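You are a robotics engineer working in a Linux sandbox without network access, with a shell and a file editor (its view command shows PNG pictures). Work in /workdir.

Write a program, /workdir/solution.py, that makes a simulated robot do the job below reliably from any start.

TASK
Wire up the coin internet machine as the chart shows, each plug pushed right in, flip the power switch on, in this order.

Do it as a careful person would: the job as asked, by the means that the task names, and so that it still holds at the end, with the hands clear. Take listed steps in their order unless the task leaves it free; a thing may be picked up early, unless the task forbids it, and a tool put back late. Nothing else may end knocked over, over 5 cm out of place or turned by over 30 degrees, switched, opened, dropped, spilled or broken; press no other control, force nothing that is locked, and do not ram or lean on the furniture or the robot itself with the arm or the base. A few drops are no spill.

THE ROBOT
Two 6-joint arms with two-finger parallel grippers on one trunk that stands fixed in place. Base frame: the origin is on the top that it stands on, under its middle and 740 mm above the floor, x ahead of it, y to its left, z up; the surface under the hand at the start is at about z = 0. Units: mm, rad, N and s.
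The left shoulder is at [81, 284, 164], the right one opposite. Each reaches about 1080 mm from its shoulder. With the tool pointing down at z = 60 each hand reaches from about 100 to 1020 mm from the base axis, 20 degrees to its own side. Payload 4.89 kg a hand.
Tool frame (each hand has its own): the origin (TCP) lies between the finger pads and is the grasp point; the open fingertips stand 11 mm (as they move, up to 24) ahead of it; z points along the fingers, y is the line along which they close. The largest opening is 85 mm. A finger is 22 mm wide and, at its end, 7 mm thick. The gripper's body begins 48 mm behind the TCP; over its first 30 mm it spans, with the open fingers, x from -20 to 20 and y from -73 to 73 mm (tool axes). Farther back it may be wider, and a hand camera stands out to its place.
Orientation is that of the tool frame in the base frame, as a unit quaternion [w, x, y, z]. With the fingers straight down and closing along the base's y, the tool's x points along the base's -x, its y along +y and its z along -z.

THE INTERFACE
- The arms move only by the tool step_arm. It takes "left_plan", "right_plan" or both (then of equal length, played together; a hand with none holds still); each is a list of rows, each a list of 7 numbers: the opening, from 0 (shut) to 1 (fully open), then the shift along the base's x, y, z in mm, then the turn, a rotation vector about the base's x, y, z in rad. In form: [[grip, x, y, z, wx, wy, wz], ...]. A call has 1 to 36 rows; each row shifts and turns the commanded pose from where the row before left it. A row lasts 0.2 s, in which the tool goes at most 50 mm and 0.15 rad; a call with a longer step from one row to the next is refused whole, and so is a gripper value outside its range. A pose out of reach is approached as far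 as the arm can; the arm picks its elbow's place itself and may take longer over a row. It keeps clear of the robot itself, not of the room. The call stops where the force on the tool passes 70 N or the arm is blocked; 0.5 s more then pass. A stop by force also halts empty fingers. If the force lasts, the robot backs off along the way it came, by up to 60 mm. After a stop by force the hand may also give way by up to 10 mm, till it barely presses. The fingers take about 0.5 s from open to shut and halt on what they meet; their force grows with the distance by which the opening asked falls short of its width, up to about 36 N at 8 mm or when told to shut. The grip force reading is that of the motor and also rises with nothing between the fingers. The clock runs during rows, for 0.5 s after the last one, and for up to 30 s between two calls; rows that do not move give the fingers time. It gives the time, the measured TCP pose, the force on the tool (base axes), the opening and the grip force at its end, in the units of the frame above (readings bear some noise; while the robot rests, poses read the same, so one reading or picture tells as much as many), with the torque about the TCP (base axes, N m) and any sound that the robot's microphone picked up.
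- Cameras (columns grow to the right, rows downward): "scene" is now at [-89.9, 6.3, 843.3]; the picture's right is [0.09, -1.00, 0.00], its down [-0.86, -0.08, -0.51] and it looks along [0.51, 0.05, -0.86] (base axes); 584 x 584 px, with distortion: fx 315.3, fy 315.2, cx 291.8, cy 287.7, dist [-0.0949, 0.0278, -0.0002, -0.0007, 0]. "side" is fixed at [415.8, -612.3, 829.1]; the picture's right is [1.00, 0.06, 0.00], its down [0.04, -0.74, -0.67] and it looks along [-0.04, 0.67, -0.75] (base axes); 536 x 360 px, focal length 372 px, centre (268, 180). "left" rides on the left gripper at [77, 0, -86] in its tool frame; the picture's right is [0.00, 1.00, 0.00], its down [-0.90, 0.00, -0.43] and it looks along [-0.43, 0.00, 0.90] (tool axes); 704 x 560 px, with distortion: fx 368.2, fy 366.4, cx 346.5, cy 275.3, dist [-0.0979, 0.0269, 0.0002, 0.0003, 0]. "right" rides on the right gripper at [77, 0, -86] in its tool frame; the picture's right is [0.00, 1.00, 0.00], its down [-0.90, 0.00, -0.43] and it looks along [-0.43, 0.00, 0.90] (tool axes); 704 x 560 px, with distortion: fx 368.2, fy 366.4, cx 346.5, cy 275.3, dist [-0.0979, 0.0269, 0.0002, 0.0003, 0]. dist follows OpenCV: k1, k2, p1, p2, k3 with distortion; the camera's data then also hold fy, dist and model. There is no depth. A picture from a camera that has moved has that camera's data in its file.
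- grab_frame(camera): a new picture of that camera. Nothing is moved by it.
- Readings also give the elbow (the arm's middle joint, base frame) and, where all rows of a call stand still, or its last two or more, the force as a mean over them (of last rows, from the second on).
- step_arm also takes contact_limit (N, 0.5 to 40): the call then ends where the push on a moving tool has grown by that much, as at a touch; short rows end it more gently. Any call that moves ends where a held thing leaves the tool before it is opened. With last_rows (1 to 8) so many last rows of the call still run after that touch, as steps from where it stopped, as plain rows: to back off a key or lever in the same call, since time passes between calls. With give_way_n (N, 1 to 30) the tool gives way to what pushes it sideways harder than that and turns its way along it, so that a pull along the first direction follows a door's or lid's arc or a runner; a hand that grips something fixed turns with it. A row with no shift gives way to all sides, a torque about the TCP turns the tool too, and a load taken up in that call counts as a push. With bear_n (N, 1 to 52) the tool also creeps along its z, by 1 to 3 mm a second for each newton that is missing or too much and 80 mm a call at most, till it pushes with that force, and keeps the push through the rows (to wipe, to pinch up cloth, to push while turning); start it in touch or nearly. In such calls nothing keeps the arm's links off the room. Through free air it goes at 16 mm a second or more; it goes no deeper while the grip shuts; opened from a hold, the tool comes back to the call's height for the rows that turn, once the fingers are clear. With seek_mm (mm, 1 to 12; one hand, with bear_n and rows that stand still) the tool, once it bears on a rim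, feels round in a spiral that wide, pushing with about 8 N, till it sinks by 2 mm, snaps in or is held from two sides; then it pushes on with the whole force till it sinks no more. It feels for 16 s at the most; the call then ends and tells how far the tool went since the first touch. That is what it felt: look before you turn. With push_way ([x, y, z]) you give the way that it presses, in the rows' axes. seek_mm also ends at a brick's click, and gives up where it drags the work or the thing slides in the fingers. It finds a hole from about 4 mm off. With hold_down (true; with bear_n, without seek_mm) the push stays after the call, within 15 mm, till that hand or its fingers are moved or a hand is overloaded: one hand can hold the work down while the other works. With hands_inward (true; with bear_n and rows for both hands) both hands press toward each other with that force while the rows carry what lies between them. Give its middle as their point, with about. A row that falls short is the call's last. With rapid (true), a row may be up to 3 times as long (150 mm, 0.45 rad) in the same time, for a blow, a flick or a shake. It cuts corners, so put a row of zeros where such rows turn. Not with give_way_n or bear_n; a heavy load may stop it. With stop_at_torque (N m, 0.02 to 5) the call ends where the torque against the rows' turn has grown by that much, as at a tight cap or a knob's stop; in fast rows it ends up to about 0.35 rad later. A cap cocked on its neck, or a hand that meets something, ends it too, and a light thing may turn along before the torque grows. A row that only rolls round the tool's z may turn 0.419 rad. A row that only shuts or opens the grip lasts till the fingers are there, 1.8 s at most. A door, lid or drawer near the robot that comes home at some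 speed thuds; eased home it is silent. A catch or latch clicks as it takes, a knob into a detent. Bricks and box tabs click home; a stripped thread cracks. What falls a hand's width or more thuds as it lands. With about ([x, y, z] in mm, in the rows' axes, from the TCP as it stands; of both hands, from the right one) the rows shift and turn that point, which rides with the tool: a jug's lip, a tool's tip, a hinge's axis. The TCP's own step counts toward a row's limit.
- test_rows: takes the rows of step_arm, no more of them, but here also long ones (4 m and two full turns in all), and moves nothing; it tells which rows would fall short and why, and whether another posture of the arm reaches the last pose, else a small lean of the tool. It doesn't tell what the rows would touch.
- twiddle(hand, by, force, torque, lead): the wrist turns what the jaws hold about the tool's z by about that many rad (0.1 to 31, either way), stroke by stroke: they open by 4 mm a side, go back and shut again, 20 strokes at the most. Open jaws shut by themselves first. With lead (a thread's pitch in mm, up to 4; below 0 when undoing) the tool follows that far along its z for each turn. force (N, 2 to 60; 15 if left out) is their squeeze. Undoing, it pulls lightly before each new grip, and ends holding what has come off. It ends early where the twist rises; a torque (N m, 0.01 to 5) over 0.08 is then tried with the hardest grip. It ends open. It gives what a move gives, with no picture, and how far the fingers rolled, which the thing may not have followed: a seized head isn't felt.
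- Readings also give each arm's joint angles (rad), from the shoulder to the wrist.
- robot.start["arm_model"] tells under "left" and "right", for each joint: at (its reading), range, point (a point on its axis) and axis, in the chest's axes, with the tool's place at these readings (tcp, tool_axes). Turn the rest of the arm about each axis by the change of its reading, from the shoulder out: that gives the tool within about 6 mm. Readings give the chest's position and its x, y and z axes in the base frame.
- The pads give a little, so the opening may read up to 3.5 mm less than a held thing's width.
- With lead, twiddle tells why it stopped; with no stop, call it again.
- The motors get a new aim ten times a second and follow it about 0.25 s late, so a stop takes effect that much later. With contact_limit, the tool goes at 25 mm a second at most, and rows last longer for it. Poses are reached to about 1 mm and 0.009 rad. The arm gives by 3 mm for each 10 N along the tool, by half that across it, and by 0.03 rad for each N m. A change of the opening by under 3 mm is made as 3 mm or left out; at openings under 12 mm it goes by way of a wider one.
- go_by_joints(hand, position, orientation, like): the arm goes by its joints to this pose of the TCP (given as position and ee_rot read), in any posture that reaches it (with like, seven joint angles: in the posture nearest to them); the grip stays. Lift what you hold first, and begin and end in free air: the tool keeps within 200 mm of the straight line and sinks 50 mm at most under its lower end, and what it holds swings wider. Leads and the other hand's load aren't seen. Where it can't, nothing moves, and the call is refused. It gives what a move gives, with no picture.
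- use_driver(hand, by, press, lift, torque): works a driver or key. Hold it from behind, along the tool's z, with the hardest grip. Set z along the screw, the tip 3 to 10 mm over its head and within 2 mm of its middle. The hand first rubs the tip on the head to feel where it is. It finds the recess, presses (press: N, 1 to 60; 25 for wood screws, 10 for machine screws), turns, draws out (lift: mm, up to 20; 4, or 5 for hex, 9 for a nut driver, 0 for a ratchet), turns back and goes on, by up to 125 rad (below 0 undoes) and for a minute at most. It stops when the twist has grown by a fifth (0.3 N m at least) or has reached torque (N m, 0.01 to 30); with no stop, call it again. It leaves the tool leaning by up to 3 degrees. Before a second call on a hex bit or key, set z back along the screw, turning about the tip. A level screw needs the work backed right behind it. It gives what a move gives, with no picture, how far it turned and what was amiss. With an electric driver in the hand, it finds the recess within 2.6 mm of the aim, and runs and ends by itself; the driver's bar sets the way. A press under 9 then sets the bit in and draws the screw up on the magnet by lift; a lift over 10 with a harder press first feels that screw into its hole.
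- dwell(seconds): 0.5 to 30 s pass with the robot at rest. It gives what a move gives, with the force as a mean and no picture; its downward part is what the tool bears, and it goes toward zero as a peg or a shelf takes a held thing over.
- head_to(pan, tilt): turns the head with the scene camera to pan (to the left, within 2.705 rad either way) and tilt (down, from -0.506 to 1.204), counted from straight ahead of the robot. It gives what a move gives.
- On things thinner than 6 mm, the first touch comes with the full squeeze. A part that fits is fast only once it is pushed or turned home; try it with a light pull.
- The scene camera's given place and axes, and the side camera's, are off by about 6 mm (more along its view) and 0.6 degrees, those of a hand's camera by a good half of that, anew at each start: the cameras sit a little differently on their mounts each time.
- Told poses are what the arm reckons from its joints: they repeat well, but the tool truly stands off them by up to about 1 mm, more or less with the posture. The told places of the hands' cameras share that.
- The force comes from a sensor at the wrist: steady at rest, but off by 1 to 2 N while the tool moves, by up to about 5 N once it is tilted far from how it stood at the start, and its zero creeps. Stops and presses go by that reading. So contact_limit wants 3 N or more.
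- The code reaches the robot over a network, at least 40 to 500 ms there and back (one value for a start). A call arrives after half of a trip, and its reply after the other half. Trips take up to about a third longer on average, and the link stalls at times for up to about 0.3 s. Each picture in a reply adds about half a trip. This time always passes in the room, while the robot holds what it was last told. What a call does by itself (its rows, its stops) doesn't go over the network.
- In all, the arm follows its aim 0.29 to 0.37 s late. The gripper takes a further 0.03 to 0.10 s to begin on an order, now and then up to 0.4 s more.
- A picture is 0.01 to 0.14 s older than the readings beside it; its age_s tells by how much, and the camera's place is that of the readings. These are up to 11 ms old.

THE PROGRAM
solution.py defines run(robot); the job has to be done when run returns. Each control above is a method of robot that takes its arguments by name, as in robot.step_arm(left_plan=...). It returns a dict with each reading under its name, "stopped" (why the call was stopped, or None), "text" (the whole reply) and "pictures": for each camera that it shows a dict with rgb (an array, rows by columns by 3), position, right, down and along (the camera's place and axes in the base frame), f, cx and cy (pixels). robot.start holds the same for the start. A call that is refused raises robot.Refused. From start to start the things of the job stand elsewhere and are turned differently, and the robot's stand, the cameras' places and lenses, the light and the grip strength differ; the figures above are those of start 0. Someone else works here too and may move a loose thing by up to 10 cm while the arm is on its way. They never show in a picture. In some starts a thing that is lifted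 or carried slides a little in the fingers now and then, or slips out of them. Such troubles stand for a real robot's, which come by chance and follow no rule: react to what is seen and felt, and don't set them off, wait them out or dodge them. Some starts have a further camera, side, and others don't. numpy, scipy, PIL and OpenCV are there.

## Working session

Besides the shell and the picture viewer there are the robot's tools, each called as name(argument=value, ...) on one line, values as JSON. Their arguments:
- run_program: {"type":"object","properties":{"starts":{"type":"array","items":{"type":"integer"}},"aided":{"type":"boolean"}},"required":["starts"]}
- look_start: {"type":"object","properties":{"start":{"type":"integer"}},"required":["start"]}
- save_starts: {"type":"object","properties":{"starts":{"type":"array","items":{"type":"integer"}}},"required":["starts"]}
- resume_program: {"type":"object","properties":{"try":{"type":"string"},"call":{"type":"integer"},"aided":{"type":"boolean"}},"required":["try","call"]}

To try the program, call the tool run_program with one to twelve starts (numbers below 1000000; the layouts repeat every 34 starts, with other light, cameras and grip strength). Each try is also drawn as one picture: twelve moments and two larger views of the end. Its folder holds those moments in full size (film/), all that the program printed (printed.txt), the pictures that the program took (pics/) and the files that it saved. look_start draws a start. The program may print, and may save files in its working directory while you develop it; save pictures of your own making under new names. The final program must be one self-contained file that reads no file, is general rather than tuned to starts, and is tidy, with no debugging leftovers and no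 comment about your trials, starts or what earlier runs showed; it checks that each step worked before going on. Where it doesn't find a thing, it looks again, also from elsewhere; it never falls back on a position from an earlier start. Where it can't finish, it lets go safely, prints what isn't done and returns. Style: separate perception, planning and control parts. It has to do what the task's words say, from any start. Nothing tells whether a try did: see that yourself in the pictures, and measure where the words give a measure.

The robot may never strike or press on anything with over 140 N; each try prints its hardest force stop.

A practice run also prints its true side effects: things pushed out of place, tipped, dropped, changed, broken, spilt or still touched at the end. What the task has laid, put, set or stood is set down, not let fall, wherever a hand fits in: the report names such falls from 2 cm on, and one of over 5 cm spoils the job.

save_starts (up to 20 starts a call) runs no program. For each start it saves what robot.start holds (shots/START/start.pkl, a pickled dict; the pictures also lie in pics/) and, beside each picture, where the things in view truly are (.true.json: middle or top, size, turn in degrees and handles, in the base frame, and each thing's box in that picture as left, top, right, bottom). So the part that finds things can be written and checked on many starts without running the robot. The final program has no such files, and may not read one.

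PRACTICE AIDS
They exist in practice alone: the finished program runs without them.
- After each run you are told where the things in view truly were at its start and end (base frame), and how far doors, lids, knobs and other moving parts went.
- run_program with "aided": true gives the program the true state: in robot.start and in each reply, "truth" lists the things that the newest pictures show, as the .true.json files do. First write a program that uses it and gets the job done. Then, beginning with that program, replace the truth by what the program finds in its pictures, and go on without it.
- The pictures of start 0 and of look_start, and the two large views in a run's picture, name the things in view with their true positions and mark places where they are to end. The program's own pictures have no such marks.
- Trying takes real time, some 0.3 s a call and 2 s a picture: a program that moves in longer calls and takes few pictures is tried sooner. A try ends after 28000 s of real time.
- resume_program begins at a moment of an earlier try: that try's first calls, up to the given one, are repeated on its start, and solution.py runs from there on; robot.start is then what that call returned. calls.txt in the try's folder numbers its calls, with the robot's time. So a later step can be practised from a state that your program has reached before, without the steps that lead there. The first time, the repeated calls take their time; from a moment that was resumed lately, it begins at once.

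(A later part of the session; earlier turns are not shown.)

```bash
cd /workdir; sed -n 1,560p core.py
```

```text
"""Wires up the coin internet machine as its chart shows, then switches it on.

Lengths are in mm, forces in N, and angles in degrees unless they are rotation vectors.
A plug's frame lies in the middle of its body: x toward the pin, y across the width, z up.
The machine's frame lies on the table under the 12 V socket: x into the boxes, y to the left.
"""
import contextlib
import functools
import itertools
from collections import Counter
from dataclasses import dataclass, replace

import cv2
import numpy as np
from scipy import ndimage
from scipy.optimize import least_squares
from scipy.spatial.distance import cdist
from scipy.spatial.transform import Rotation

# ======================================================================================
# The job and the shapes of its things
# ======================================================================================

CHART = {
    "grey": ("coin PULSE", "timer COIN"),
    "red": ("timer POWER", "supply 5 V"),
    "yellow": ("timer NET", "router LAN"),
    "green": ("supply 12 V", "router POWER"),
}
SOCKETS = {
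    "coin PULSE": (355, "jack"),
    "timer COIN": (255, "jack"),
    "timer POWER": (200, "barrel"),
    "timer NET": (145, "net"),
    "supply 5 V": (55, "barrel"),
    "supply 12 V": (0, "barrel"),
    "supply 19 V": (-55, "barrel"),
    "router LAN": (-145, "net"),
    "router WAN": (-200, "net"),
    "router POWER": (-255, "barrel"),
}
SOCKET_HEIGHT = 40.0
CASES = {
    "coin": ((0, 330, 0), (95, 420, 140)),
    "timer": ((0, 117, 0), (100, 283, 80)),
    "supply": ((0, -82, 0), (100, 82, 80)),
    "router": ((0, -284, 0), (100, -116, 78)),
    "switch": ((25, -18, 80), (45, 18, 112)),
    "left antenna": ((80, -140, 78), (115, -95, 205)),
    "right antenna": ((80, -305, 78), (115, -260, 205)),
    "chart": ((145, -170, 0), (340, 370, 330)),
}
SWITCH_PIVOT = np.array([35.0, 0.0, 82.0])
SWITCH_LEVER, SWITCH_THROW, KNOB_RADIUS = 24.0, 25.0, 6.0

BODY = np.array([14.0, 8.0, 7.0])
BODY_ROUNDING = 2.5
BOOT_LENGTH = 10.0
PIN_LENGTH = {"grey": 14.0, "red": 10.0, "yellow": 13.0, "green": 10.0}
CORD_SPAN = {"grey": 220.0, "red": 230.0, "yellow": 330.0, "green": 290.0}
CORD_RADIUS = 2.2
LOOP_REACH = 140.0

FINGERTIP = 24.0
FINGER_HALF_WIDTH = 11.0
FULL_OPENING = 85.0
OPENING = 28.0
ARM_GIVE = 0.3
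SIDES = {"left": 1.0, "right": -1.0}


class Setback(Exception):
    """A step did not work out; the job looks again and goes on from there."""


# ======================================================================================
# Geometry
# ======================================================================================

def turn(axis, degrees):
    return Rotation.from_euler(axis, degrees, degrees=True).as_matrix()


def pointing_down(tilt=0.0, yaw=0.0):
    """Tool axes with the fingers down and leaning ahead by tilt."""
    return turn("z", yaw) @ turn("y", -tilt) @ np.diag([-1.0, 1.0, -1.0])


def grid(*axes):
    return np.stack(np.meshgrid(*axes, indexing="ij"), -1).astype(float)


class Pose:
    def __init__(self, p=(0, 0, 0), R=np.eye(3)):
        self.p = np.array(p, float)
        self.R = np.array(R, float)

    def __matmul__(self, other):
        return Pose(self.p + self.R @ other.p, self.R @ other.R)

    def inverse(self):
        return Pose(-self.R.T @ self.p, self.R.T)

    def place(self, points):
        return np.asarray(points, float) @ self.R.T + self.p

    def local(self, points):
        return (np.asarray(points, float) - self.p) @ self.R

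    def shifted(self, x=0.0, y=0.0, z=0.0):
        """Moved along the outer frame's axes."""
        return Pose(self.p + (x, y, z), self.R)

    def ahead(self, x=0.0, y=0.0, z=0.0):
        """Moved along its own axes."""
        return Pose(self.place((x, y, z)), self.R)

    def varied(self, change):
        return self @ Pose(change[:3], Rotation.from_rotvec(change[3:]).as_matrix())

    def raised_to(self, height):
        return self.shifted(z=max(0.0, height - self.p[2]))

    def towards(self, other, share):
        swing = Rotation.from_matrix(other.R @ self.R.T).as_rotvec()
        return Pose(self.p + share * (other.p - self.p),
                    Rotation.from_rotvec(share * swing).as_matrix() @ self.R)

    def distance(self, other):
        return float(np.linalg.norm(other.p - self.p))

    def angle(self, other):
        return float(np.degrees(Rotation.from_matrix(other.R @ self.R.T).magnitude()))

    @property
    def heading(self):
        """Turn about the vertical, read from the y axis, which stays level."""
        return float(np.degrees(np.arctan2(-self.R[0, 1], self.R[1, 1])))


def lying(x, y, heading):
    return Pose((x, y, BODY[2]), turn("z", heading))


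def levelled(pose):
    return lying(*pose.p[:2], pose.heading)


def bearing(way):
    return float(np.degrees(np.arctan2(way[1], way[0])))


def wrapped(degrees):
    return (degrees + 180) % 360 - 180


class Block:
    def __init__(self, pose, low, high):
        low, high = np.array(low, float), np.array(high, float)
        self.pose = pose.ahead(*(low + high) / 2)
        self.half = (high - low) / 2

    def distance(self, points):
        gaps = np.abs(self.pose.local(points)) - self.half
        return np.linalg.norm(np.maximum(gaps, 0), axis=-1) + np.minimum(gaps.max(-1), 0)

    def entry(self, origin, rays, margin=0.0):
        """How far each ray runs before it enters the block; infinite where it misses."""
        start, half = self.pose.local(origin), self.half + margin
        inverse = 1 / (rays @ self.pose.R + 1e-9)
        a, b = (-half - start) * inverse, (half - start) * inverse
        near, far = np.minimum(a, b).max(-1), np.maximum(a, b).min(-1)
        return np.where((near < far) & (far > 0), near, np.inf)

    def lattice(self, spacing, edges_only=False):
        """Points spread over the block's faces, or along its edges."""
        axes = [np.linspace(-h, h, int(np.ceil(2 * h / spacing)) + 1) for h in self.half]
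        points = grid(*axes).reshape(-1, 3)
        return self.pose.place(points[(np.abs(points) > self.half - 1e-6).sum(1) > edges_only])


class Machine:
    def __init__(self, pose):
        self.pose = pose
        self.blocks = {name: Block(pose, *case) for name, case in CASES.items()}

    def socket(self, name):
        return self.pose.ahead(0, SOCKETS[name][0], SOCKET_HEIGHT)

    def seat(self, name):
        """Pose of a plug that is right in."""
        return self.socket(name).ahead(-BODY[0])

    def knob(self, on):
        lever = turn("x", SWITCH_THROW if on else -SWITCH_THROW) @ (0, 0, SWITCH_LEVER)
        return self.pose.place(SWITCH_PIVOT + lever)


def finger_blocks(opening):
    """Fingers and knuckles in the tool's frame."""
    gap, width = opening / 2, FINGER_HALF_WIDTH
    parts = [(width, gap, gap + 7.5, 18, FINGERTIP), (width, gap, gap + 14.5, -15, 18),
             (15, gap, gap + 34, -30, -15), (20, gap, 50 + gap / 2, -48, -30)]
    return [Block(Pose(), (-x, min(s * inner, s * outer), back), (x, max(s * inner, s * outer), front))
            for x, inner, outer, back, front in parts for s in (1, -1)]


PALM = Block(Pose(), (-20, -70, -85), (20, 70, -48))
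CAMERA = Block(Pose(), (39, -25, -130), (105, 25, -70))
CONNECTOR = Block(Pose(), (-55, -21, -128), (-22, 21, -78))
COUPLING = Block(Pose(), (-42, -48, -170), (42, 48, -85))
WRIST = Block(Pose(), (-55, -55, -300), (55, 55, -170))


# ======================================================================================
# Perception
# ======================================================================================

def ramp(values, low, high):
    return np.clip((values - low) / (high - low), 0, 1)


class View:
    """A picture with its camera; a hand's view also knows where the tool stood."""

    def __init__(self, picture, correction=np.zeros(6), mount=None, opening=OPENING):
        self.picture, self.mount, self.opening = picture, mount, opening
        self.rgb = np.asarray(picture["rgb"], np.float32)
        self.told = self.pose_of(picture)
        self.focal = np.array([picture["f"], picture.get("fy", picture["f"])], float)
        self.centre = np.array([picture["cx"], picture["cy"]], float)
        self.lens = np.array(picture.get("dist", np.zeros(5)), float)
        self.camera = self.told.varied(correction)
        self.tool = None if mount is None else self.told @ mount.inverse()
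        self.maps = {}

    @staticmethod
    def pose_of(picture):
        axes = np.array([picture["right"], picture["down"], picture["along"]], float).T
        return Pose(picture["position"], Rotation.from_matrix(axes).as_matrix())

    def corrected(self, correction):
        return View(self.picture, correction, self.mount, self.opening)

    def project(self, points, camera=None):
        local = (camera or self.camera).local(points)
        flat = local[..., :2] / np.maximum(local[..., 2:], 1.0)
        x, y = np.moveaxis(np.clip(flat, -4, 4), -1, 0)
        k1, k2, p1, p2, k3 = self.lens
        r2 = x * x + y * y
        radial = 1 + r2 * (k1 + r2 * (k2 + r2 * k3))
        bent = (x * radial + 2 * p1 * x * y + p2 * (r2 + 2 * x * x),
                y * radial + p1 * (r2 + 2 * y * y) + 2 * p2 * x * y)
        return np.stack(bent, -1) * self.focal + self.centre

    def rays(self, pixels):
        matrix = np.array([[self.focal[0], 0, self.centre[0]], [0, self.focal[1], self.centre[1]], [0, 0, 1]])
        flat = cv2.undistortPoints(np.asarray(pixels, float).reshape(-1, 1, 2), matrix, self.lens)[:, 0]
        rays = np.c_[flat, np.ones(len(flat))] @ self.camera.R.T
        return rays / np.linalg.norm(rays, axis=1, keepdims=True)

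    def on_level(self, pixels, height):
        rays = self.rays(pixels)
        return self.camera.p + rays * ((height - self.camera.p[2]) / np.minimum(rays[:, 2:], -1e-3))

    def sample(self, image, points):
        pixels = self.project(points)
        return ndimage.map_coordinates(image, [pixels[..., 1], pixels[..., 0]], order=1)

    def own_hand(self):
        return [] if self.tool is None else [
            Block(self.tool @ part.pose, -part.half, part.half) for part in [*finger_blocks(self.opening), PALM]]

    def shows(self, points, blocks=(), margin=2.0, border=3):
        """Which points lie in the picture and not behind the fingers or the given blocks."""
        offsets = np.asarray(points, float) - self.camera.p
        ranges = np.linalg.norm(offsets, axis=-1)
        pixels = self.project(points)
        seen = ((pixels > border) & (pixels < np.array(self.rgb.shape[1::-1]) - 1 - border)).all(-1)
        for block in [*blocks, *self.own_hand()]:
            seen &= block.entry(self.camera.p, offsets / ranges[..., None], margin) > ranges
        return seen

    def unhidden(self, coarse=8):
        """A map that is 1 where the fingers leave the sight free."""
        rows, columns = self.rgb.shape[:2]
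        pixels = grid(np.arange(coarse / 2, rows, coarse), np.arange(coarse / 2, columns, coarse))
        rays = self.rays(pixels[..., ::-1])
        free = np.all([np.isinf(block.entry(self.camera.p, rays, 2)) for block in self.own_hand()], axis=0)
        return cv2.resize(np.float32(free).reshape(pixels.shape[:2]), (columns, rows))

    def colour(self, name):
        """A map that is about 1 on things of that colour and 0 elsewhere."""
        if not self.maps:
            self.maps = colour_maps(self.rgb)
        return self.maps[name]


def colour_maps(rgb):
    smooth = cv2.GaussianBlur(rgb, (0, 0), 0.6) + 6
    brightest, dimmest = smooth.max(2), smooth.min(2)
    plain = (dimmest > 0.68 * brightest) & (brightest > 0.4 * np.percentile(brightest, 90))
    white = np.median(smooth[plain] / brightest[plain][:, None], axis=0)
    r, g, b = np.moveaxis(smooth / white, -1, 0)
    top = np.maximum(np.maximum(r, g), b) + 6
    maps = {
        "red": ramp((r - 1.25 * np.maximum(g, b)) / top, 0.0, 0.42) * ramp(b / g, 0.5, 0.65),
        "yellow": ramp((np.minimum(0.85 * r, g) - b) / top, 0.06, 0.5) * ramp(g / r, 0.5, 0.62),
        "green": ramp((g - np.maximum(r, b)) / top, 0.06, 0.4),
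        "blue": ramp((b - np.maximum(r, g)) / top, 0.15, 0.4),
    }
    vivid = ndimage.maximum_filter(sum(maps.values()), 3) > 0.12
    blueness = np.log(b / np.sqrt(r * g))
    table = np.where(vivid | ~plain, 0, blueness)[::4, ::4]
    coded = np.uint8(np.clip(table * 400 + 128, 0, 255))
    ground = cv2.resize((cv2.medianBlur(coded, 29) - np.float32(128)) / 400, rgb.shape[1::-1])
    maps["grey"] = np.where(vivid, 0, np.clip((blueness - ground) / 0.12, -0.5, 1.5))
    maps["light"] = smooth.mean(2)
    return {name: image.astype(np.float32) for name, image in maps.items()}


def find_machine(view):
    """A rough pose of the machine from the blue timer case, or None."""
    low, high = (np.array(corner, float) for corner in CASES["timer"])
    middle = np.array([*(low + high)[:2] / 2, high[2]])
    top = grid(np.linspace(3, high[0] - 3, 9), np.linspace(low[1] + 3, high[1] - 3, 13), [high[2]]).reshape(-1, 3)
    around = grid([-45, -30, high[0] + 5, high[0] + 15], np.linspace(low[1], high[1], 9), [high[2]]).reshape(-1, 3)
    beside = grid(np.linspace(10, high[0], 9), [low[1] - 8, high[1] + 8], [high[2]]).reshape(-1, 3)
    labels, count = ndimage.label(ndimage.binary_opening(view.colour("blue") > 0.7, iterations=2))
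    if not count:
        return None
    rows, columns = np.nonzero(labels == np.argmax(np.bincount(labels.ravel())[1:]) + 1)
    guess = np.median(view.on_level(np.c_[columns, rows], high[2]), axis=0) - middle
    origins = guess + grid(np.arange(-60, 61, 3), np.arange(-60, 61, 3), [0]).reshape(-1, 1, 3)

    def blueness(points):
        return np.where(view.shows(points), view.sample(view.colour("blue"), points), 0.4).mean(1)

    scores = blueness(origins + top) - blueness(origins + np.vstack([around, beside]))
    return Machine(Pose(origins[scores.argmax(), 0])) if scores.max() > 0.45 else None


def find_hole(view, socket, kind, reach, upper_part=False):
    """The middle of a socket's hole on the machine's face, or None."""
    step, radius = 0.25, 7.5 if upper_part and kind != "net" else 8.5 if upper_part else 10.0

    def square(half):
        return np.arange(-half, half + step / 2, step)

    z, y = np.moveaxis(grid(square(radius), square(radius)), -1, 0)
    outside = {"jack": np.hypot(y, z) - 2.2, "barrel": np.hypot(y, z) - 3.2,
               "net": np.maximum(abs(y) - 6.3, abs(z) - 4.4)}[kind]
    used = (np.hypot(y, z) <= radius) & ((z > -2.5) | (not upper_part))
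    span = square(radius + reach)
    face = socket.place(grid([0], span, span)[0].transpose(1, 0, 2))
    match = cv2.matchTemplate(view.sample(view.colour("light"), face), np.float32(ramp(outside, -0.6, 0.6)),
                              cv2.TM_CCOEFF_NORMED, mask=np.float32(used))
    match = np.nan_to_num(match, posinf=0, neginf=0)
    row, column = np.unravel_index(match.argmax(), match.shape)
    if match.max() < 0.8 or not (0 < row < len(match) - 1 and 0 < column < len(match) - 1):
        return None
    return socket.place((0, column * step - reach, row * step - reach))


def sight_sockets(views, machine, reach):
    """Each hole that is found near its expected place, as view, point on the machine and pixel."""
    sightings = []
    for view, (name, (offset, kind)) in itertools.product(views, SOCKETS.items()):
        socket = machine.socket(name)
        hole = find_hole(view, socket, kind, reach) if view.shows(socket.p, margin=6, border=25) else None
        if hole is not None:
            sightings.append((view, (0, offset, SOCKET_HEIGHT), view.project(hole)))
    return sightings


def fit_sockets(views, machine):
    """A camera's mounting error, the machine's pose and the number of holes that bear them out."""
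    correction = np.zeros(6)
    for reach in (25, 8):
        sightings = sight_sockets([view.corrected(correction) for view in views], machine, reach)
        if len(sightings) < 4:
            return correction, machine, 0

        def errors(x):
            pose = Pose(x[6:9], turn("z", x[9]))
            misses = [view.project(pose.place(point), view.told.varied(x[:6])) - pixel
                      for view, point, pixel in sightings]
            return np.r_[np.ravel(misses) / 0.4, x[:3] / 4, x[3:6] / 0.008, x[8] / 0.4]

        start = np.r_[correction, machine.pose.p, machine.pose.heading]
        fit = least_squares(errors, start, loss="soft_l1", x_scale="jac")
        correction, machine = fit.x[:6], Machine(Pose(fit.x[6:9], turn("z", fit.x[9])))
    misses = np.linalg.norm(fit.fun[:2 * len(sightings)].reshape(-1, 2), axis=1)
    return correction, machine, int((misses < 3).sum())


def calibrate(views, machine):
    """The best fit of the sockets; their even spacing calls for trying the neighbouring places too."""
    fits = [fit_sockets(views, Machine(machine.pose.ahead(y=shift))) for shift in (0, 40, -40)]
    correction, machine, count = max(fits, key=lambda fit: fit[2])
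    if count < 7:
        raise Setback("too few sockets are in sight")
    return correction, machine


def plug_surface():
    """Points that span the rounded body and the conical boot."""
    outward = grid(*[(0, 0.5, 1)] * 3).reshape(-1, 3)
    outward = outward[outward.max(1) == 1]
    corner = BODY - BODY_ROUNDING + BODY_ROUNDING * outward / np.linalg.norm(outward, axis=1, keepdims=True)
    body = (grid(*[(-1, 1)] * 3).reshape(-1, 1, 3) * corner).reshape(-1, 3)
    angles = np.linspace(0, 2 * np.pi, 12, endpoint=False)
    boot = [np.c_[np.full(12, x), r * np.cos(angles), r * np.sin(angles)]
            for x, r in ((-BODY[0], 4.4), (-BODY[0] - BOOT_LENGTH, 2.9))]
    return body, np.vstack(boot)


PLUG_PARTS = plug_surface()


def hull_distance(pixels, corners):
    """Signed distance of pixels from the convex outline of the corners."""
    hull = corners[cv2.convexHull(np.float32(corners), returnPoints=False)[:, 0]]
    edges = np.roll(hull, -1, 0) - hull
    normals = edges[:, ::-1] * (1, -1) / (np.linalg.norm(edges, axis=1, keepdims=True) + 1e-9)
    return (pixels @ normals.T - (hull * normals).sum(1)).max(1)


def outline_distance(view, plug, pixels):
    return np.minimum(*(hull_distance(pixels, view.project(plug.place(part))) for part in PLUG_PARTS))


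class Patch:
    """The pixels of one view around a plug that can tell the plug from its ground."""

    def __init__(self, view, colour, plug, machine, band, held):
        self.view = view
        span = view.camera.distance(plug)
        scale = view.focal[0] / span
        corners = view.project(plug.place(np.vstack(PLUG_PARTS)))
        low = np.maximum(corners.min(0) - band * scale - 3, 0).astype(int)
        high = np.minimum(corners.max(0) + band * scale + 3, np.array(view.rgb.shape[1::-1]) - 1).astype(int)
        pixels = grid(np.arange(low[0], high[0] + 1), np.arange(low[1], high[1] + 1)).reshape(-1, 2)
        outside = outline_distance(view, plug, pixels)
        near = np.abs(outside) < band * scale + 2
        self.pixels, self.shown, self.contrast = pixels[:0], 0.0, 0.0
        if near.sum() < 60:
            return
        pixels, outside = pixels[near], outside[near]
        index = tuple(pixels[:, ::-1].astype(int).T)
        usable = sum(view.colour(other)[index] for other in CHART if other not in (colour, "grey")) < 0.15
        rays = view.rays(pixels)
        cord = Block(plug, (-45, -5, -5), (-BODY[0] - BOOT_LENGTH - 1, 5, 5))
        pin = Block(plug, (BODY[0], -3, -3), (BODY[0] + PIN_LENGTH[colour], 3, 3))
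        for block in (cord, pin) if colour == "grey" else (cord,):
            usable &= np.isinf(block.entry(view.camera.p, rays)) | (outside < -1)
        if not held:
            for block in view.own_hand():
                usable &= np.isinf(block.entry(view.camera.p, rays, 2))
            for name, block in machine.blocks.items():
                alike = colour == "grey" and name in ("coin", "supply")
                usable &= block.entry(view.camera.p, rays, 2) >= (np.inf if alike else span - 12)
        values = view.colour(colour)[index]
        inner, outer = usable & (outside < -1), usable & (outside > 1)
        if min(inner.sum(), outer.sum()) < 15:
            return
        ground, level = np.median(values[outer]), np.median(values[inner])
        self.shown = inner.sum() / (outside < -1).sum()
        self.contrast = level - ground
        self.pixels = pixels[usable]
        self.cover = ramp(values[usable], ground, ground + max(self.contrast, 0.5))

    def misfit(self, plug):
        if not len(self.pixels):
            return np.zeros(0)
        return 0.5 - 0.5 * np.tanh(outline_distance(self.view, plug, self.pixels) / 1.1) - self.cover


IN_SPACE, ON_TABLE, IN_HAND = (0, 1, 2, 3, 4, 5), (0, 1, 5), (0, 1)
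FIT_SCALE = np.array([1, 1, 1, 0.02, 0.04, 0.04])


def fit_plug(views, colour, plug, machine, free, held=False):
    """Fits a plug's outline in the given degrees of freedom; gives its pose and a match from 0 to 1."""
    free = list(free)

    def varied(x):
        change = np.zeros(6)
        change[free] = x * FIT_SCALE[free]
        return plug.varied(change)

    def misfits(x):
        return np.concatenate([0.08 * x, *(patch.misfit(varied(x)) for patch in patches)])

    def slopes(x, step=0.05):
        here = misfits(x)
        return np.column_stack([(misfits(x + step * unit) - here) / step for unit in np.eye(len(x))])

    x = np.zeros(len(free))
    for band in (5.0, 3.0):
        patches = [Patch(view, colour, varied(x), machine, band, held) for view in views]
        x = least_squares(misfits, x, jac=slopes, loss="soft_l1", f_scale=0.3, max_nfev=20, xtol=1e-3, ftol=1e-4).x
    errors = [np.abs(patch.misfit(varied(x))).mean() for patch in patches if min(patch.shown, patch.contrast) > 0.4]
    return varied(x), float(1 - 2 * np.mean(errors)) if errors else 0.0


PLUG_INSIDE = np.vstack([grid((-11, -5, 0, 5, 11), (-5, 0, 5), [2]).reshape(-1, 3),
                         grid((-17, -20, -23, -27, -31), [0], [0]).reshape(-1, 3)])
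PLUG_AROUND = np.vstack([grid((-20, -10, 0, 10), (-13, 13), [0]).reshape(-1, 3),
                         grid((21, 27, 33), (-4, 0, 4), [0]).reshape(-1, 3),
                         grid((-22, -28), (-8, 8), [0]).reshape(-1, 3)])


def likeness(view, colour, poses):
    """How much a view looks like a plug at each of the poses."""
    image = np.clip(view.colour(colour), 0, 1)
    inside, around = (view.sample(image, np.stack([pose.place(pattern) for pose in poses])).mean(1)
                      for pattern in (PLUG_INSIDE, PLUG_AROUND))
    return inside - 0.7 * around


def match_plug(view, colour, spot, machine):
    """The best plug lying within a few mm of a spot, with its match."""
    centres = (spot[0], spot[1], BODY[2]) + grid(*[np.arange(-6, 7, 2)] * 2, [0]).reshape(-1, 3)
    poses = [Pose(centre, axes) for axes in (turn("z", angle) for angle in range(0, 360, 10)) for centre in centres]
    scores = likeness(view, colour, poses)
    return fit_plug([view], colour, poses[scores.argmax()], machine, ON_TABLE) if scores.max() > 0.3 else (None, 0.0)


def locate_plug(views, colour, plug, machine):
    """The pose in space of a plug that the first view shows here; it may be propped up on something."""
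    sight = (views[0].camera.p - plug.p) / (views[0].camera.p[2] - plug.p[2])
    poses = [Pose(plug.p + lift * sight, plug.R @ turn("y", pitch))
             for lift in range(0, 37, 3) for pitch in sorted(range(-48, 49, 12), key=abs) if abs(pitch) <= 4 * lift]
    scores = sum(likeness(view, colour, poses) for view in views) - 0.002 * np.arange(len(poses))
    fitted, _ = fit_plug(views, colour, poses[scores.argmax()], machine, IN_SPACE)
    if fitted.p[2] < BODY[2] + 3.6:
        return plug
    return Pose(fitted.p, turn("z", bearing(fitted.R[:, 0])) @ turn("y", -np.degrees(np.arcsin(fitted.R[2, 0]))))


def triangulate(views, colour, points):
    """Moves points of the first view along their rays to the heights at which the other views agree."""
    first, heights = views[0], np.arange(-1.0, 52.0)
    if not len(points):
        return points
    sights = (first.camera.p - points) / (first.camera.p[2] - points[:, 2:])
    stack = points + (heights[:, None, None] - points[:, 2:]) * sights
    shade = first.sample(first.colour(colour), points)
    errors = np.zeros(stack.shape[:2])
    for view in views[1:]:
        seen = view.sample(view.unhidden(), stack) > 0.9
        errors += np.where(seen, np.minimum((view.sample(view.colour(colour), stack) - shade) ** 2, 0.5), 0.2)
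    neighbours = np.float32(cdist(points, points) < 8)
    pooled = errors @ (neighbours / neighbours.sum(0)) + 0.0005 * heights[:, None]
    return stack[pooled.argmin(0), np.arange(len(points))]


def ridges(image):
    """How much each cell stands out as part of a thin line of any direction."""
```

```bash
cd /workdir; sed -n 560,1100p core.py
```

```text
    """How much each cell stands out as part of a thin line of any direction."""
    x, y = np.moveaxis(grid(*[np.arange(-7, 8)] * 2), -1, 0)
    best = np.zeros_like(image)
    for angle in np.radians(np.arange(0, 180, 15)):
        along, across = x * np.cos(angle) + y * np.sin(angle), y * np.cos(angle) - x * np.sin(angle)
        strips = [np.exp(-((along / 3.5) ** 2 + ((across - offset) / width) ** 2) / 2)
                  for offset, width in ((0, 0.6), (3, 0.8), (-3, 0.8))]
        middle, *sides = (cv2.filter2D(image, -1, np.float32(strip / strip.sum())) for strip in strips)
        best = np.maximum(best, middle - np.maximum(*sides))
    return best


class TableMap:
    """A view spread out over the table, with what is hidden left out."""

    STEP = 2.0

    def __init__(self, view, machine):
        self.view, self.machine = view, machine
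        self.points = grid(np.arange(90, 640, self.STEP), np.arange(-660, 660, self.STEP), [BODY[2]])[:, :, 0]
        seen = view.shows(self.points, machine.blocks.values())
        self.images = {colour: view.sample(view.colour(colour), self.points) * seen for colour in CHART}
        self.leads = dict(self.images, grey=2 * ridges(self.images["grey"]))
        self.any_lead = np.max(list(self.leads.values()), axis=0)

    def plugs(self, colour):
        """The plugs of a colour that lie in view, the clearest first."""
        image = self.images[colour]
        blobs = ndimage.uniform_filter(np.minimum(image, 1), 6) - 0.6 * ndimage.uniform_filter(image, 24)
        peaks = (blobs == ndimage.maximum_filter(blobs, 11)) & (blobs > 0.4)
        spots = self.points[peaks][np.argsort(-blobs[peaks])]
        found = []
        for plug, match in sorted((match_plug(self.view, colour, spot, self.machine) for spot in spots[:6]),
                                  key=lambda result: -result[1]):
            if match > 0.6 and all(plug.distance(other) > 14 for other in found):
                reversed_plug = plug @ Pose(R=turn("z", 180))
                backward = len(self.trace(colour, reversed_plug)) > 5 + 3 * len(self.trace(colour, plug))
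                found.append(reversed_plug if backward else plug)
        return found

    def cord(self, colour):
        """The points of the table that a lead covers; small grey patches are metal pins."""
        labels, _ = ndimage.label(self.leads[colour] > 0.45, np.ones((3, 3)))
        return self.points[(labels > 0) & (np.bincount(labels.ravel())[labels] > (32 if colour == "grey" else 12))]

    def trace(self, colour, plug):
        """Poses along a plug's cord, 6 mm apart and each with x toward the plug; it may run under other cords."""
        bends = np.array([0, -7, 7, -14, 14, -22, 22, -32, 32])
        turns = [Pose(R=turn("z", bend)) for bend in bends]
        feeler = grid((-3, -6, -9, -12), [0], [0]).reshape(-1, 3)
        poses, found, lost = [plug.ahead(-BODY[0] - BOOT_LENGTH)], 0, 0
        while len(poses) < min(found + 13, 32) and lost < 4:
            options = [poses[-1] @ each for each in turns]
            cells = (np.stack([option.place(feeler) for option in options]) - self.points[0, 0]) / self.STEP
            own, anything = (np.minimum(ndimage.map_coordinates(image, [cells[..., 0], cells[..., 1]], order=1), 1)
                             for image in (self.leads[colour], self.any_lead))
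            best = (np.maximum(own, 0.2 * anything).mean(1) - np.abs(bends) / 200).argmax()
            poses.append(options[best].ahead(-6))
            if own[best, 1] > 0.35:
                found, lost = len(poses) - 1, 0
            lost += anything[best, 1] < 0.35
        return poses[1:found + 1]

    def lies_on_top(self, colour, plug):
        """Whether a plug's cord can be followed for a good way with nothing lying across it."""
        course = self.trace(colour, plug)
        sections = grid((0, 1.5, 3, 4.5), (-4, -2, 0, 2, 4), [0])[:, :, 0]
        return len(course) > 18 and all(
            self.view.sample(self.view.colour(colour), pose.place(sections)).max(1).min() > 0.45 for pose in course[:26])


def seat_gap(view, colour, seat, machine):
    """How far a plug stands out of its seat; None if it is not there."""
    fits = [fit_plug([view], colour, seat.ahead(-out), machine, IN_HAND) for out in (0, 7)]
    plug, match = max(fits, key=lambda fit: fit[1])
    x, y, _ = seat.local(plug.p)
    return -x if match > 0.5 and abs(y) < 4 and -x < PIN_LENGTH[colour] else None


def switch_is_on(view, machine):
    """Which way the red knob leans; None if that cannot be seen."""
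    patch = grid(*[(-2, 0, 2)] * 3).reshape(-1, 3)
    off, on = (view.sample(view.colour("red"), machine.knob(state) + patch).mean() for state in (False, True))
    return None if abs(on - off) < 0.3 else bool(on > off)


# ======================================================================================
# Planning
# ======================================================================================

STAND_OFF = 12.0
CARRY_HEIGHT = 56.0
HOVER_HEIGHT = 95.0
SAFE_HEIGHT = 260.0
FENCE_DEPTH = 115.0
FLAT_CORD = 5.0
WRIST_BACK, WRIST_RADIUS = 250.0, 252.0
RISKY = 25.0
TOUCHING, LOW_GAP, HIGH_GAP = -1.5, 1.8, 5.2
DIRECT, SHIFT, DRAG = "plug to socket", "plug to free spot", "cord to free spot"


@functools.cache
def hand_points(opening):
    parts = [*finger_blocks(opening), PALM, CAMERA, CONNECTOR, COUPLING]
    return np.vstack([WRIST.lattice(16), *(part.lattice(12) for part in parts),
                      *(part.lattice(4, edges_only=True) for part in parts)])


def clearance(tool, opening, blocks):
    points = tool.place(hand_points(opening))
    near = [block for block in blocks if block.distance(tool.p) < 330]
    return min((float(block.distance(points).min()) for block in near), default=np.inf)


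def path_is_clear(poses, opening, blocks, margin):
    for start, end in zip(poses, poses[1:]):
        count = int(max(start.distance(end) / 20, start.angle(end) / 8)) + 1
        least = min(margin, clearance(start, opening, blocks) - 1, clearance(end, opening, blocks) - 1)
        if any(clearance(start.towards(end, k / count), opening, blocks) < least for k in range(1, count)):
            return False
    return True


def wrist_room(tools, bases):
    """How far the wrist stays outside the circle around an arm's base that the arm cannot fold into."""
    return cdist([tool.place((0, 0, -WRIST_BACK))[:2] for tool in tools], bases).min() - WRIST_RADIUS


def side_for(point):
    return "left" if point[1] >= 0 else "right"


def station(side):
    """A pose high over the hand's half of the table, with the camera looking straight down."""
    return Pose((400, 240 * SIDES[side], 340), pointing_down(-25))


def parking(side):
    return Pose((420, 520 * SIDES[side], 380), pointing_down())


def long_way_round(start, goal):
    """Poses that turn the tool to the goal the other way about the vertical."""
    short = wrapped(goal.heading - start.heading)
    swing = short - np.copysign(360, short)
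    return [Pose(start.p + k / 3 * (goal.p - start.p), pointing_down(0, start.heading + k / 3 * swing)) for k in (1, 2)]


def routes(side, start, goal):
    """Ways through free air, the shortest first."""
    up, over = start.raised_to(SAFE_HEIGHT), goal.raised_to(SAFE_HEIGHT)
    hub = Pose((400, 130 * SIDES[side], SAFE_HEIGHT + 20), pointing_down())
    yield [goal]
    yield [start.raised_to(goal.p[2]), goal.raised_to(start.p[2]), goal]
    yield [up, over, goal]
    if start.angle(goal) > 50:
        yield [up, *long_way_round(up, over), over, goal]
    yield [up, hub, over, goal]
    yield [hub, goal]


def lookouts(side, spot, height):
    """Tool poses from which the camera looks down on a spot, the nearest first."""
    above = Pose((spot[0] + 68, spot[1], height), pointing_down(-25))
    return [above.towards(station(side), share) for share in (0, 0.2, 0.4, 0.7, 1)]


def socket_lookouts(side, machine, attempt):
    """Three tool poses that show the middle sockets from different angles and ranges."""
    s, face = SIDES[side], machine.pose.p[0]
    y = -s * 50 * attempt
    return [Pose((face - 110, y + s * 60, 200), pointing_down(10)),
            Pose((face - 70, y + s * 90, 110), pointing_down(28, -20 * s)),
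            Pose((face - 70, y + s * 20, 110), pointing_down(25, 25 * s))]


def hanging_height(points, seats):
    """How high a cord hangs at these places when it is plugged in at the seats."""
    reach = np.min([np.linalg.norm(points[:, :2] - seat.p[:2], axis=1) for seat in seats], axis=0)
    return np.interp(reach, (40, 170), (SOCKET_HEIGHT, CORD_RADIUS))


def coming_loop(colour, machine):
    """Points along the course that a lead takes once both its plugs are in."""
    left, right = (SOCKETS[name][0] for name in CHART[colour])
    corners = [(0, left), (45 - LOOP_REACH, left), (-LOOP_REACH, left - 40),
               (-LOOP_REACH, right + 40), (45 - LOOP_REACH, right), (0, right)]
    points = machine.pose.place(np.vstack([np.linspace((*a, 0), (*b, 0), 30) for a, b in zip(corners, corners[1:])]))
    points[:, 2] = hanging_height(points, [machine.seat(name) for name in CHART[colour]])
    return points


def room(spots, cords):
    """The free space around spots on the table; a cord takes more of it the higher it hangs."""
    return (cdist(np.atleast_2d(spots)[:, :2], cords[:, :2]) - 0.4 * cords[:, 2]).min(1, initial=200)


def leads_before(colour):
    return list(CHART)[:list(CHART).index(colour)]


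def fenced_in(colour, spots, leads, machine, depth):
    """Which spots near the machine are parted from both sockets of a lead by the ends of other leads."""
    x, y, _ = machine.pose.local(spots).T
    fences = sorted(SOCKETS[name][0] for lead in leads for name in CHART[lead])
    bays = np.searchsorted(fences, [SOCKETS[name][0] for name in CHART[colour]])
    return (x > -depth) & ~np.isin(np.searchsorted(fences, y), bays)


@dataclass
class Errand:
    """A plug, its socket and the lead's other plug. One that lies where an earlier lead will hang is only moved aside."""
    colour: str
    plug: Pose
    socket: str
    mate: Pose = None
    aside: bool = False

    @property
    def mate_socket(self):
        return next(name for name in CHART[self.colour] if name != self.socket)

    def apart(self, y, mate_y):
        """How far a place lies on this plug's own side of a place of its mate, along the row of sockets."""
        return np.sign(SOCKETS[self.socket][0] - SOCKETS[self.mate_socket][0]) * (y - mate_y)

    def crowding(self, machine):
        """How far the mate lies in the way to the socket."""
        if self.mate is None:
            return 0.0
        return max(0.0, 70 - self.apart(SOCKETS[self.socket][0], machine.pose.local(self.mate.p)[1]))


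def pair_up(colour, plugs, seated, machine):
    """Gives a lead's loose plugs the open sockets so that the cord does not cross itself."""
    sockets = [name for name in CHART[colour] if name not in seated]
    if len(plugs) < len(sockets):
        sockets.sort(key=lambda name: sum(machine.seat(name).distance(plug) for plug in plugs))
    from_left = sorted(plugs, key=lambda plug: -machine.pose.local(plug.p)[1])
    ends = from_left + [machine.seat(name) for name in CHART[colour] if name in seated]
    return [Errand(colour, plug, socket, next((end for end in ends if end is not plug), None))
            for plug, socket in zip(from_left, sockets)]


def next_aside(colour, loose, seated, machine, tries):
    """A later lead's plug that this lead would hang over or fence in; its mate first if that is in the way."""
    for later in (other for other in CHART if colour in leads_before(other)):
        ends = [end for end in pair_up(later, loose[later], seated, machine) if tries[end.socket] < 2]
        for end in ends:
            near = machine.pose.local(end.plug.p)[0] > -FENCE_DEPTH
            under = near and room(end.plug.p, coming_loop(colour, machine))[0] < 23
            if under or fenced_in(later, end.plug.p, [colour], machine, FENCE_DEPTH):
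                mates = [other for other in ends if other is not end and end.crowding(machine) > 0]
                return replace([*mates, end][0], aside=True)
    return None


def next_errand(colour, loose, seated, machine, tries):
    """Clears the lead's course first; then takes the end that leaves the other one best placed."""
    hanging = np.vstack([np.zeros((0, 3)), *(coming_loop(name, machine) for name in set(seated.values()))])
    ends = pair_up(colour, loose[colour], seated, machine)
    if not ends:
        raise Setback(f"the {colour} plug has gone")

    def awkwardness(errand):
        seat = machine.seat(errand.socket)
        return 250 * tries[errand.socket] + 6 * errand.crowding(machine) + sum(
            8 * max(0, 90 - room(end.plug.p, hanging)[0]) - seat.distance(end.plug) for end in ends if end is not errand)

    return next_aside(colour, loose, seated, machine, tries) or min(ends, key=awkwardness)


@dataclass(frozen=True)
class Grasp:
    """A way to take hold at a site, which is a plug's place on the table or a place on its cord."""
    kind: str
    site: Pose
    lean: float
    slide: float
    gap: float
    opening: float
    flipped: bool = False

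    @property
    def tool(self):
        axes = turn("y", -self.lean) @ pointing_down(0, 180 if self.flipped else 0)
        height = self.gap - BODY[2] + FINGER_HALF_WIDTH * abs(np.sin(np.radians(self.lean)))
        return self.site @ Pose((self.slide, 0, height), axes).ahead(z=-FINGERTIP)

    def way_down(self):
        """The tool's poses over the site, just short of it and around it."""
        tool = self.tool
        return [tool.ahead(z=-45).raised_to(HOVER_HEIGHT), tool.ahead(z=-22), tool]


@dataclass
class Plan:
    """A grasp, the spot where what it holds is laid unless it is plugged in, and the height it is carried at."""
    grasp: Grasp
    spot: Pose
    height: float
    cost: float

    def way_on(self, start, seat, colour):
        """The poses of what is held, from the table to the front of its socket or to the spot."""
        if self.grasp.kind == DRAG:
            return [start.shifted(z=9), self.spot.shifted(z=9), self.spot.shifted(z=3)]
        off = start.shifted(z=6)
        out = off.shifted(*-max(seat.local(start.p)[0] + 40, 0) * seat.R[:, 0])
        up = [off, out, out.raised_to(self.height)]
        if self.grasp.kind == SHIFT:
            return [*up, self.spot.raised_to(self.height), self.spot.shifted(z=1)]
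        front = seat.ahead(-PIN_LENGTH[colour] - STAND_OFF)
        return [*up, front.ahead(-8).raised_to(self.height), front]


class Surroundings:
    """What lies around a plug: the cases, other plugs, cords on the table and cords in the air."""

    def __init__(self, errand, table, slant_views, loose, seated):
        self.errand, self.view, self.machine = errand, table.view, table.machine
        self.seat = self.machine.seat(errand.socket)
        self.tethered = errand.mate_socket in seated
        views = [table.view, *slant_views]
        self.plug = locate_plug(views, errand.colour, errand.plug, self.machine)
        self.place = levelled(self.plug)
        self.on_top = table.lies_on_top(errand.colour, errand.plug)
        self.neighbours = [other for other in loose if other is not errand.plug]
        seats = [self.machine.seat(name) for name in seated]
        self.blocks = [*self.machine.blocks.values(), *(Block(other, -BODY, BODY + (8, 0, 0))
                                                        for other in self.neighbours + seats)]
        flat = {colour: table.cord(colour) for colour in CHART}
        cords = {colour: triangulate(views, colour, points) for colour, points in flat.items()}
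        own = cords.pop(errand.colour)
        self.course = [Pose(own[np.linalg.norm(flat[errand.colour] - pose.p, axis=1) < 4].mean(0), pose.R)
                       for pose in table.trace(errand.colour, errand.plug)
                       if (np.linalg.norm(flat[errand.colour] - pose.p, axis=1) < 4).sum() > 3]
        along, across, _ = np.abs(self.place.local(own)).T
        self.own = own[(along > 34) | (across > 15)]
        stiff_ends = [seat.place(grid(np.arange(-60, 10, 2), [0], [0]).reshape(-1, 3)) for seat in seats]
        self.others = np.vstack([*cords.values(), *stiff_ends])
        self.loops = np.vstack([np.zeros((0, 3)), *(cords[lead] for lead in cords if lead in seated.values())])
        own_far = own[cdist(own, [self.plug.p, *(pose.p for pose in self.course[:14])]).min(1) > 28]
        self.clutter = np.vstack([self.others[::2], own_far[::2]])
        self.coming = np.vstack([np.zeros((0, 3)), *(coming_loop(lead, self.machine) for lead in leads_before(errand.colour)
                                                     if not set(CHART[lead]) <= set(seated))])

    def covered(self):
        """Whether another cord runs over the plug."""
        x, y, z = self.plug.local(self.others).T
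        return ((x > -26) & (x < BODY[0] + PIN_LENGTH[self.errand.colour]) & (np.abs(y) < 11) & (z > 1.5)).sum() > 5

    @property
    def propped(self):
        """How far the plug is from lying flat, in degrees and mm beyond the usual."""
        return max(0.0, self.plug.angle(self.place) - 4) + max(0.0, self.plug.p[2] - 10.5)

    def fenced_in(self, spots, depth):
        return fenced_in(self.errand.colour, spots, leads_before(self.errand.colour), self.machine, depth)

    def in_reach_of(self, tool, opening):
        """The cord points that fingers at this pose would meet, as distances from their middle and heights."""
        points = np.vstack([self.others, self.own[np.abs(tool.local(self.own)[:, 1]) > 10]])
        x, y, _ = np.abs(tool.local(points)).T
        met = (x < FINGER_HALF_WIDTH + 1) & (y < opening / 2 + np.where(points[:, 2] > 12, 9, 7))
        return y[met], points[met, 2]

    def snags(self, grasp):
        """The cost of the cord that the fingertips would graze; risky where some would be caught or lifted."""
        across, heights = self.in_reach_of(grasp.tool, grasp.opening)
        touched = (heights > FLAT_CORD) | (grasp.gap < HIGH_GAP)
        caught = (touched & ((across < grasp.opening / 2 + 3) | (heights > 12))).sum()
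        cost = 4 + touched.sum() / 3 if touched.sum() > 2 else 0.0
        return cost + RISKY * (self.covered and grasp.kind != DRAG) + (RISKY + caught) * (caught > 3)

    def has_room(self, grasp):
        poses = grasp.way_down()
        above_table = poses[-1].place(hand_points(grasp.opening))[:, 2].min() > grasp.gap - 1
        return above_table and all(clearance(pose, grasp.opening, self.blocks) > 2.5 for pose in poses)

    def carry_height(self, goal, lowest):
        """The height at which the plug passes over what lies on its way to a goal."""
        passed = cdist(self.clutter[:, :2], np.linspace(self.plug.p, goal.p, 20)[:, :2]).min(1) < 30
        return float(np.clip(self.clutter[passed, 2].max(initial=0) + 14, lowest, CARRY_HEIGHT))

    def lets_through(self, grasp, poses):
        """Whether the hand's way keeps off the cases and, when it drags a cord, off other things."""
        cases = self.machine.blocks.values()
        if not path_is_clear(poses, 16.0, cases, 3) or any(clearance(pose, OPENING, cases) < 1.5 for pose in poses[1:]):
            return False
        if grasp.kind != DRAG:
            return True
        passed = [start.towards(end, k / 8) for start, end in zip(poses, poses[1:]) for k in range(1, 9)]
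        tips = [pose.place((0, 0, FINGERTIP))[:2] for pose in passed]
        hooks = (cdist(self.loops[:, :2], tips).min(1) < 13).sum() > 3
        return not hooks and all((self.in_reach_of(pose, 6.0)[1] > 10).sum() <= 3 for pose in passed)


def spot_costs(around, spots, bases):
    """What speaks against each of these places for the plug to lie at."""
    errand, machine = around.errand, around.machine
    x, y, _ = machine.pose.local(spots).T
    moves = np.linalg.norm(spots - around.place.p, axis=1)
    astray = np.hypot(x + 70, y - SOCKETS[errand.socket][0])
    cost = moves + 0.4 * astray if errand.aside else 0.3 * moves + astray
    cost += 400 * (moves < 20) + 20 * np.maximum(0, x + 55)
    cost += 200 * ~around.view.shows(spots, machine.blocks.values(), margin=3, border=20)
    cost += 14 * np.maximum(0, 38 - room(spots, np.vstack([around.clutter, around.coming])))
    cost += 300 * around.fenced_in(spots, LOOP_REACH + 35)
    cost += 5 * np.maximum(0, 100 - errand.apart(y, SOCKETS[errand.mate_socket][0]))
    cost += 2 * np.maximum(0, 335 - cdist(spots[:, :2], bases).min(1))
    if errand.mate is not None:
        cost += 5 * np.maximum(0, 80 - errand.apart(y, machine.pose.local(errand.mate.p)[1]))
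    if around.tethered:
        cost += 20 * np.maximum(0, np.linalg.norm(spots - errand.mate.p, axis=1) - CORD_SPAN[errand.colour])
    return cost


def sweep_costs(around, spots):
    """How far the cord would be drawn over other plugs if its plug were laid at each of these places."""
    course = np.array([around.plug.p, *(pose.p for pose in around.course[:16])])[:, :2]
    shares = np.outer(np.linspace(0.2, 1, 5), np.linspace(1, 0, len(course)))[..., None]
    swept = course + shares * (spots[:, None, None, :2] - course[0])
    cost = np.zeros(len(spots))
    for other in around.neighbours:
        before = np.linalg.norm(course - other.p[:2], axis=1).min()
        cost += 12 * np.maximum(0, min(before, 22) - np.linalg.norm(swept - other.p[:2], axis=-1).min((1, 2)))
    return cost


def best_few(costs, places, count=4):
    """The indices of the cheapest places that lie well apart."""
    chosen = []
    for index in np.argsort(costs):
        if len(chosen) < count and all(np.linalg.norm(places[index] - places[other]) > 25 for other in chosen):
            chosen.append(index)
    return chosen


def free_spots(around, bases):
    """Poses in which the plug can be laid down to be taken again, each with its cost."""
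    machine = around.machine
    spots = machine.pose.place(grid(np.arange(-240, -50, 8), np.arange(-260, 261, 8) + SOCKETS[around.errand.socket][0],
                                    [BODY[2]]).reshape(-1, 3))
    costs = spot_costs(around, spots, bases)
    swings = np.zeros(len(spots))
    if around.errand.aside:
        costs += sweep_costs(around, spots)
        pivot = [around.plug, *around.course[:12]][-1].p
        swings = np.clip(np.degrees(np.arctan2((spots - pivot) @ machine.pose.R[:, 1], 110)), -30, 30)
    return [(lying(*spots[k, :2], machine.pose.heading + swings[k]), costs[k]) for k in best_few(costs, spots)]


def pulls(around, site, bases):
    """Poses to draw a place on the cord to, so that the plug trails to a free spot, each with its cost."""
    chord = site.p - around.place.p
    length = np.linalg.norm(chord)
    ways = np.array([reach / length * turn("z", angle) @ chord
                     for reach in (40, 70, 100, 130) for angle in (0, 25, -25, 50, -50, 80, -80)])
    spots = np.tile(around.place.p, (len(ways), 1))
    for share in np.linspace(0.1, 1, 10):
        trail = spots - (site.p + share * ways)
        spots = site.p + share * ways + length * trail / np.linalg.norm(trail, axis=1, keepdims=True)
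    ends = site.p + ways
    headings = np.array([bearing(way) for way in spots - ends])
    costs = spot_costs(around, spots, bases) + 0.8 * np.abs(wrapped(headings - around.machine.pose.heading))
    costs += 6 * np.maximum(0, WRIST_RADIUS - cdist(ends[:, :2], bases).min(1)) + 6 * np.maximum(0, 160 - ends[:, 0])
    if around.tethered:
        span = np.linalg.norm(ends - around.errand.mate.p, axis=1) + length
        costs += 10 * np.maximum(0, span - CORD_SPAN[around.errand.colour] - 70)
    return [(lying(*ends[k, :2], site.heading + headings[k] - bearing(-chord)), costs[k]) for k in best_few(costs, ends)]


def grasp_options(around):
    """Ways to take hold of the plug or of its cord, each with its cost."""
    widths = ((OPENING, 0.0), (22.0, 0.6))
    gaps = ((LOW_GAP, 0.0), (HIGH_GAP, 0.8))
    fenced = 16 * (not around.errand.aside and not around.on_top and around.fenced_in(around.place.p, LOOP_REACH + 10))
    for (gap, a), (opening, b) in itertools.product(gaps, widths):
        for lean, slide in itertools.product(() if around.errand.aside else (15, 10, 20, 5, 0, 27), (-2, -7)):
            yield (Grasp(DIRECT, around.place, lean, slide, gap, opening),
                   fenced + a + b + abs(lean - 15) / 10 + abs(slide + 2) / 8 + 0.8 * around.propped)
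        for lean, slide, flipped in itertools.product((0, -15, 15, -30, 30, -42, 42), (0, -8, 8, -15, 15), (False, True)):
            yield (Grasp(SHIFT, around.place, lean, slide + lean / 8, gap, opening, flipped),
                   fenced + 5 + a + b + abs(lean) / 20 + abs(slide) / 8 + 3 * flipped)
    for site in (levelled(pose) for pose in around.course[1::2] if pose.p[2] < 22):
        for lean, flipped in itertools.product((0, -15, 15, -30, 30), (False, True)):
            yield (Grasp(DRAG, site, lean, 0, TOUCHING, 22.0, flipped),
                   9 + abs(lean) / 20 + site.distance(around.place) / 25 + 3 * flipped)


def plans(around, tries, bases):
    """The plans with nothing in their way, the most promising first, each with the hand's poses."""
    goals, options = {around.place: free_spots(around, bases)}, []
    for grasp, cost in grasp_options(around):
        snags, wrist = around.snags(grasp), wrist_room(grasp.way_down(), bases)
        if wrist < -14 or (snags >= RISKY and tries["looks"] < 2):
            continue
        if grasp.site not in goals:
            goals[grasp.site] = pulls(around, grasp.site, bases)
        cost += snags + 4.5 * tries[grasp.kind] + max(0.0, 8 - wrist) / 8
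        if grasp.kind == DIRECT:
            options.append((cost, grasp, goals[grasp.site][0][0]))
        else:
            options += [(cost + 2 * tries["moves"] + extra / 80, grasp, spot) for spot, extra in goals[grasp.site]]
    has_room, tried = functools.cache(around.has_room), set()
    for cost, grasp, spot in sorted(options, key=lambda option: option[0]):
        posture = (grasp.kind, grasp.site, grasp.lean, grasp.flipped, spot)
        if posture in tried or not has_room(grasp):
            continue
        direct = grasp.kind == DIRECT
        plan = Plan(grasp, spot, around.carry_height(*((around.seat.ahead(-30), 42) if direct else (spot, 14))), cost)
        held = around.plug if direct else grasp.site
        way = plan.way_on(held, around.seat, around.errand.colour) + [around.seat] * direct
        onward = [pose @ held.inverse() @ grasp.tool for pose in way]
        if wrist_room(onward, bases) > -14 and around.lets_through(grasp, [grasp.tool, *onward]):
            tried.add(posture)
            yield plan, grasp.way_down() + onward + [onward[-1].shifted(*8 * around.seat.R[:, 0])] * direct


# ======================================================================================
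# Control
# ======================================================================================

class Arm:
    """One hand with its camera."""

    def __init__(self, robot, side, readings):
        self.robot, self.side, self.readings = robot, side, readings
        self.opening = OPENING
        self.correction = np.zeros(6)
        self.machine = None
        self.way_back = None
        self.mount = self.pose.inverse() @ View.pose_of(robot.start["pictures"][side])
        self.base = np.array(robot.start["arm_model"][side]["point"][0], float)

    @property
    def pose(self):
        w, *xyz = self.readings[self.side + "_ee_rot"]
```

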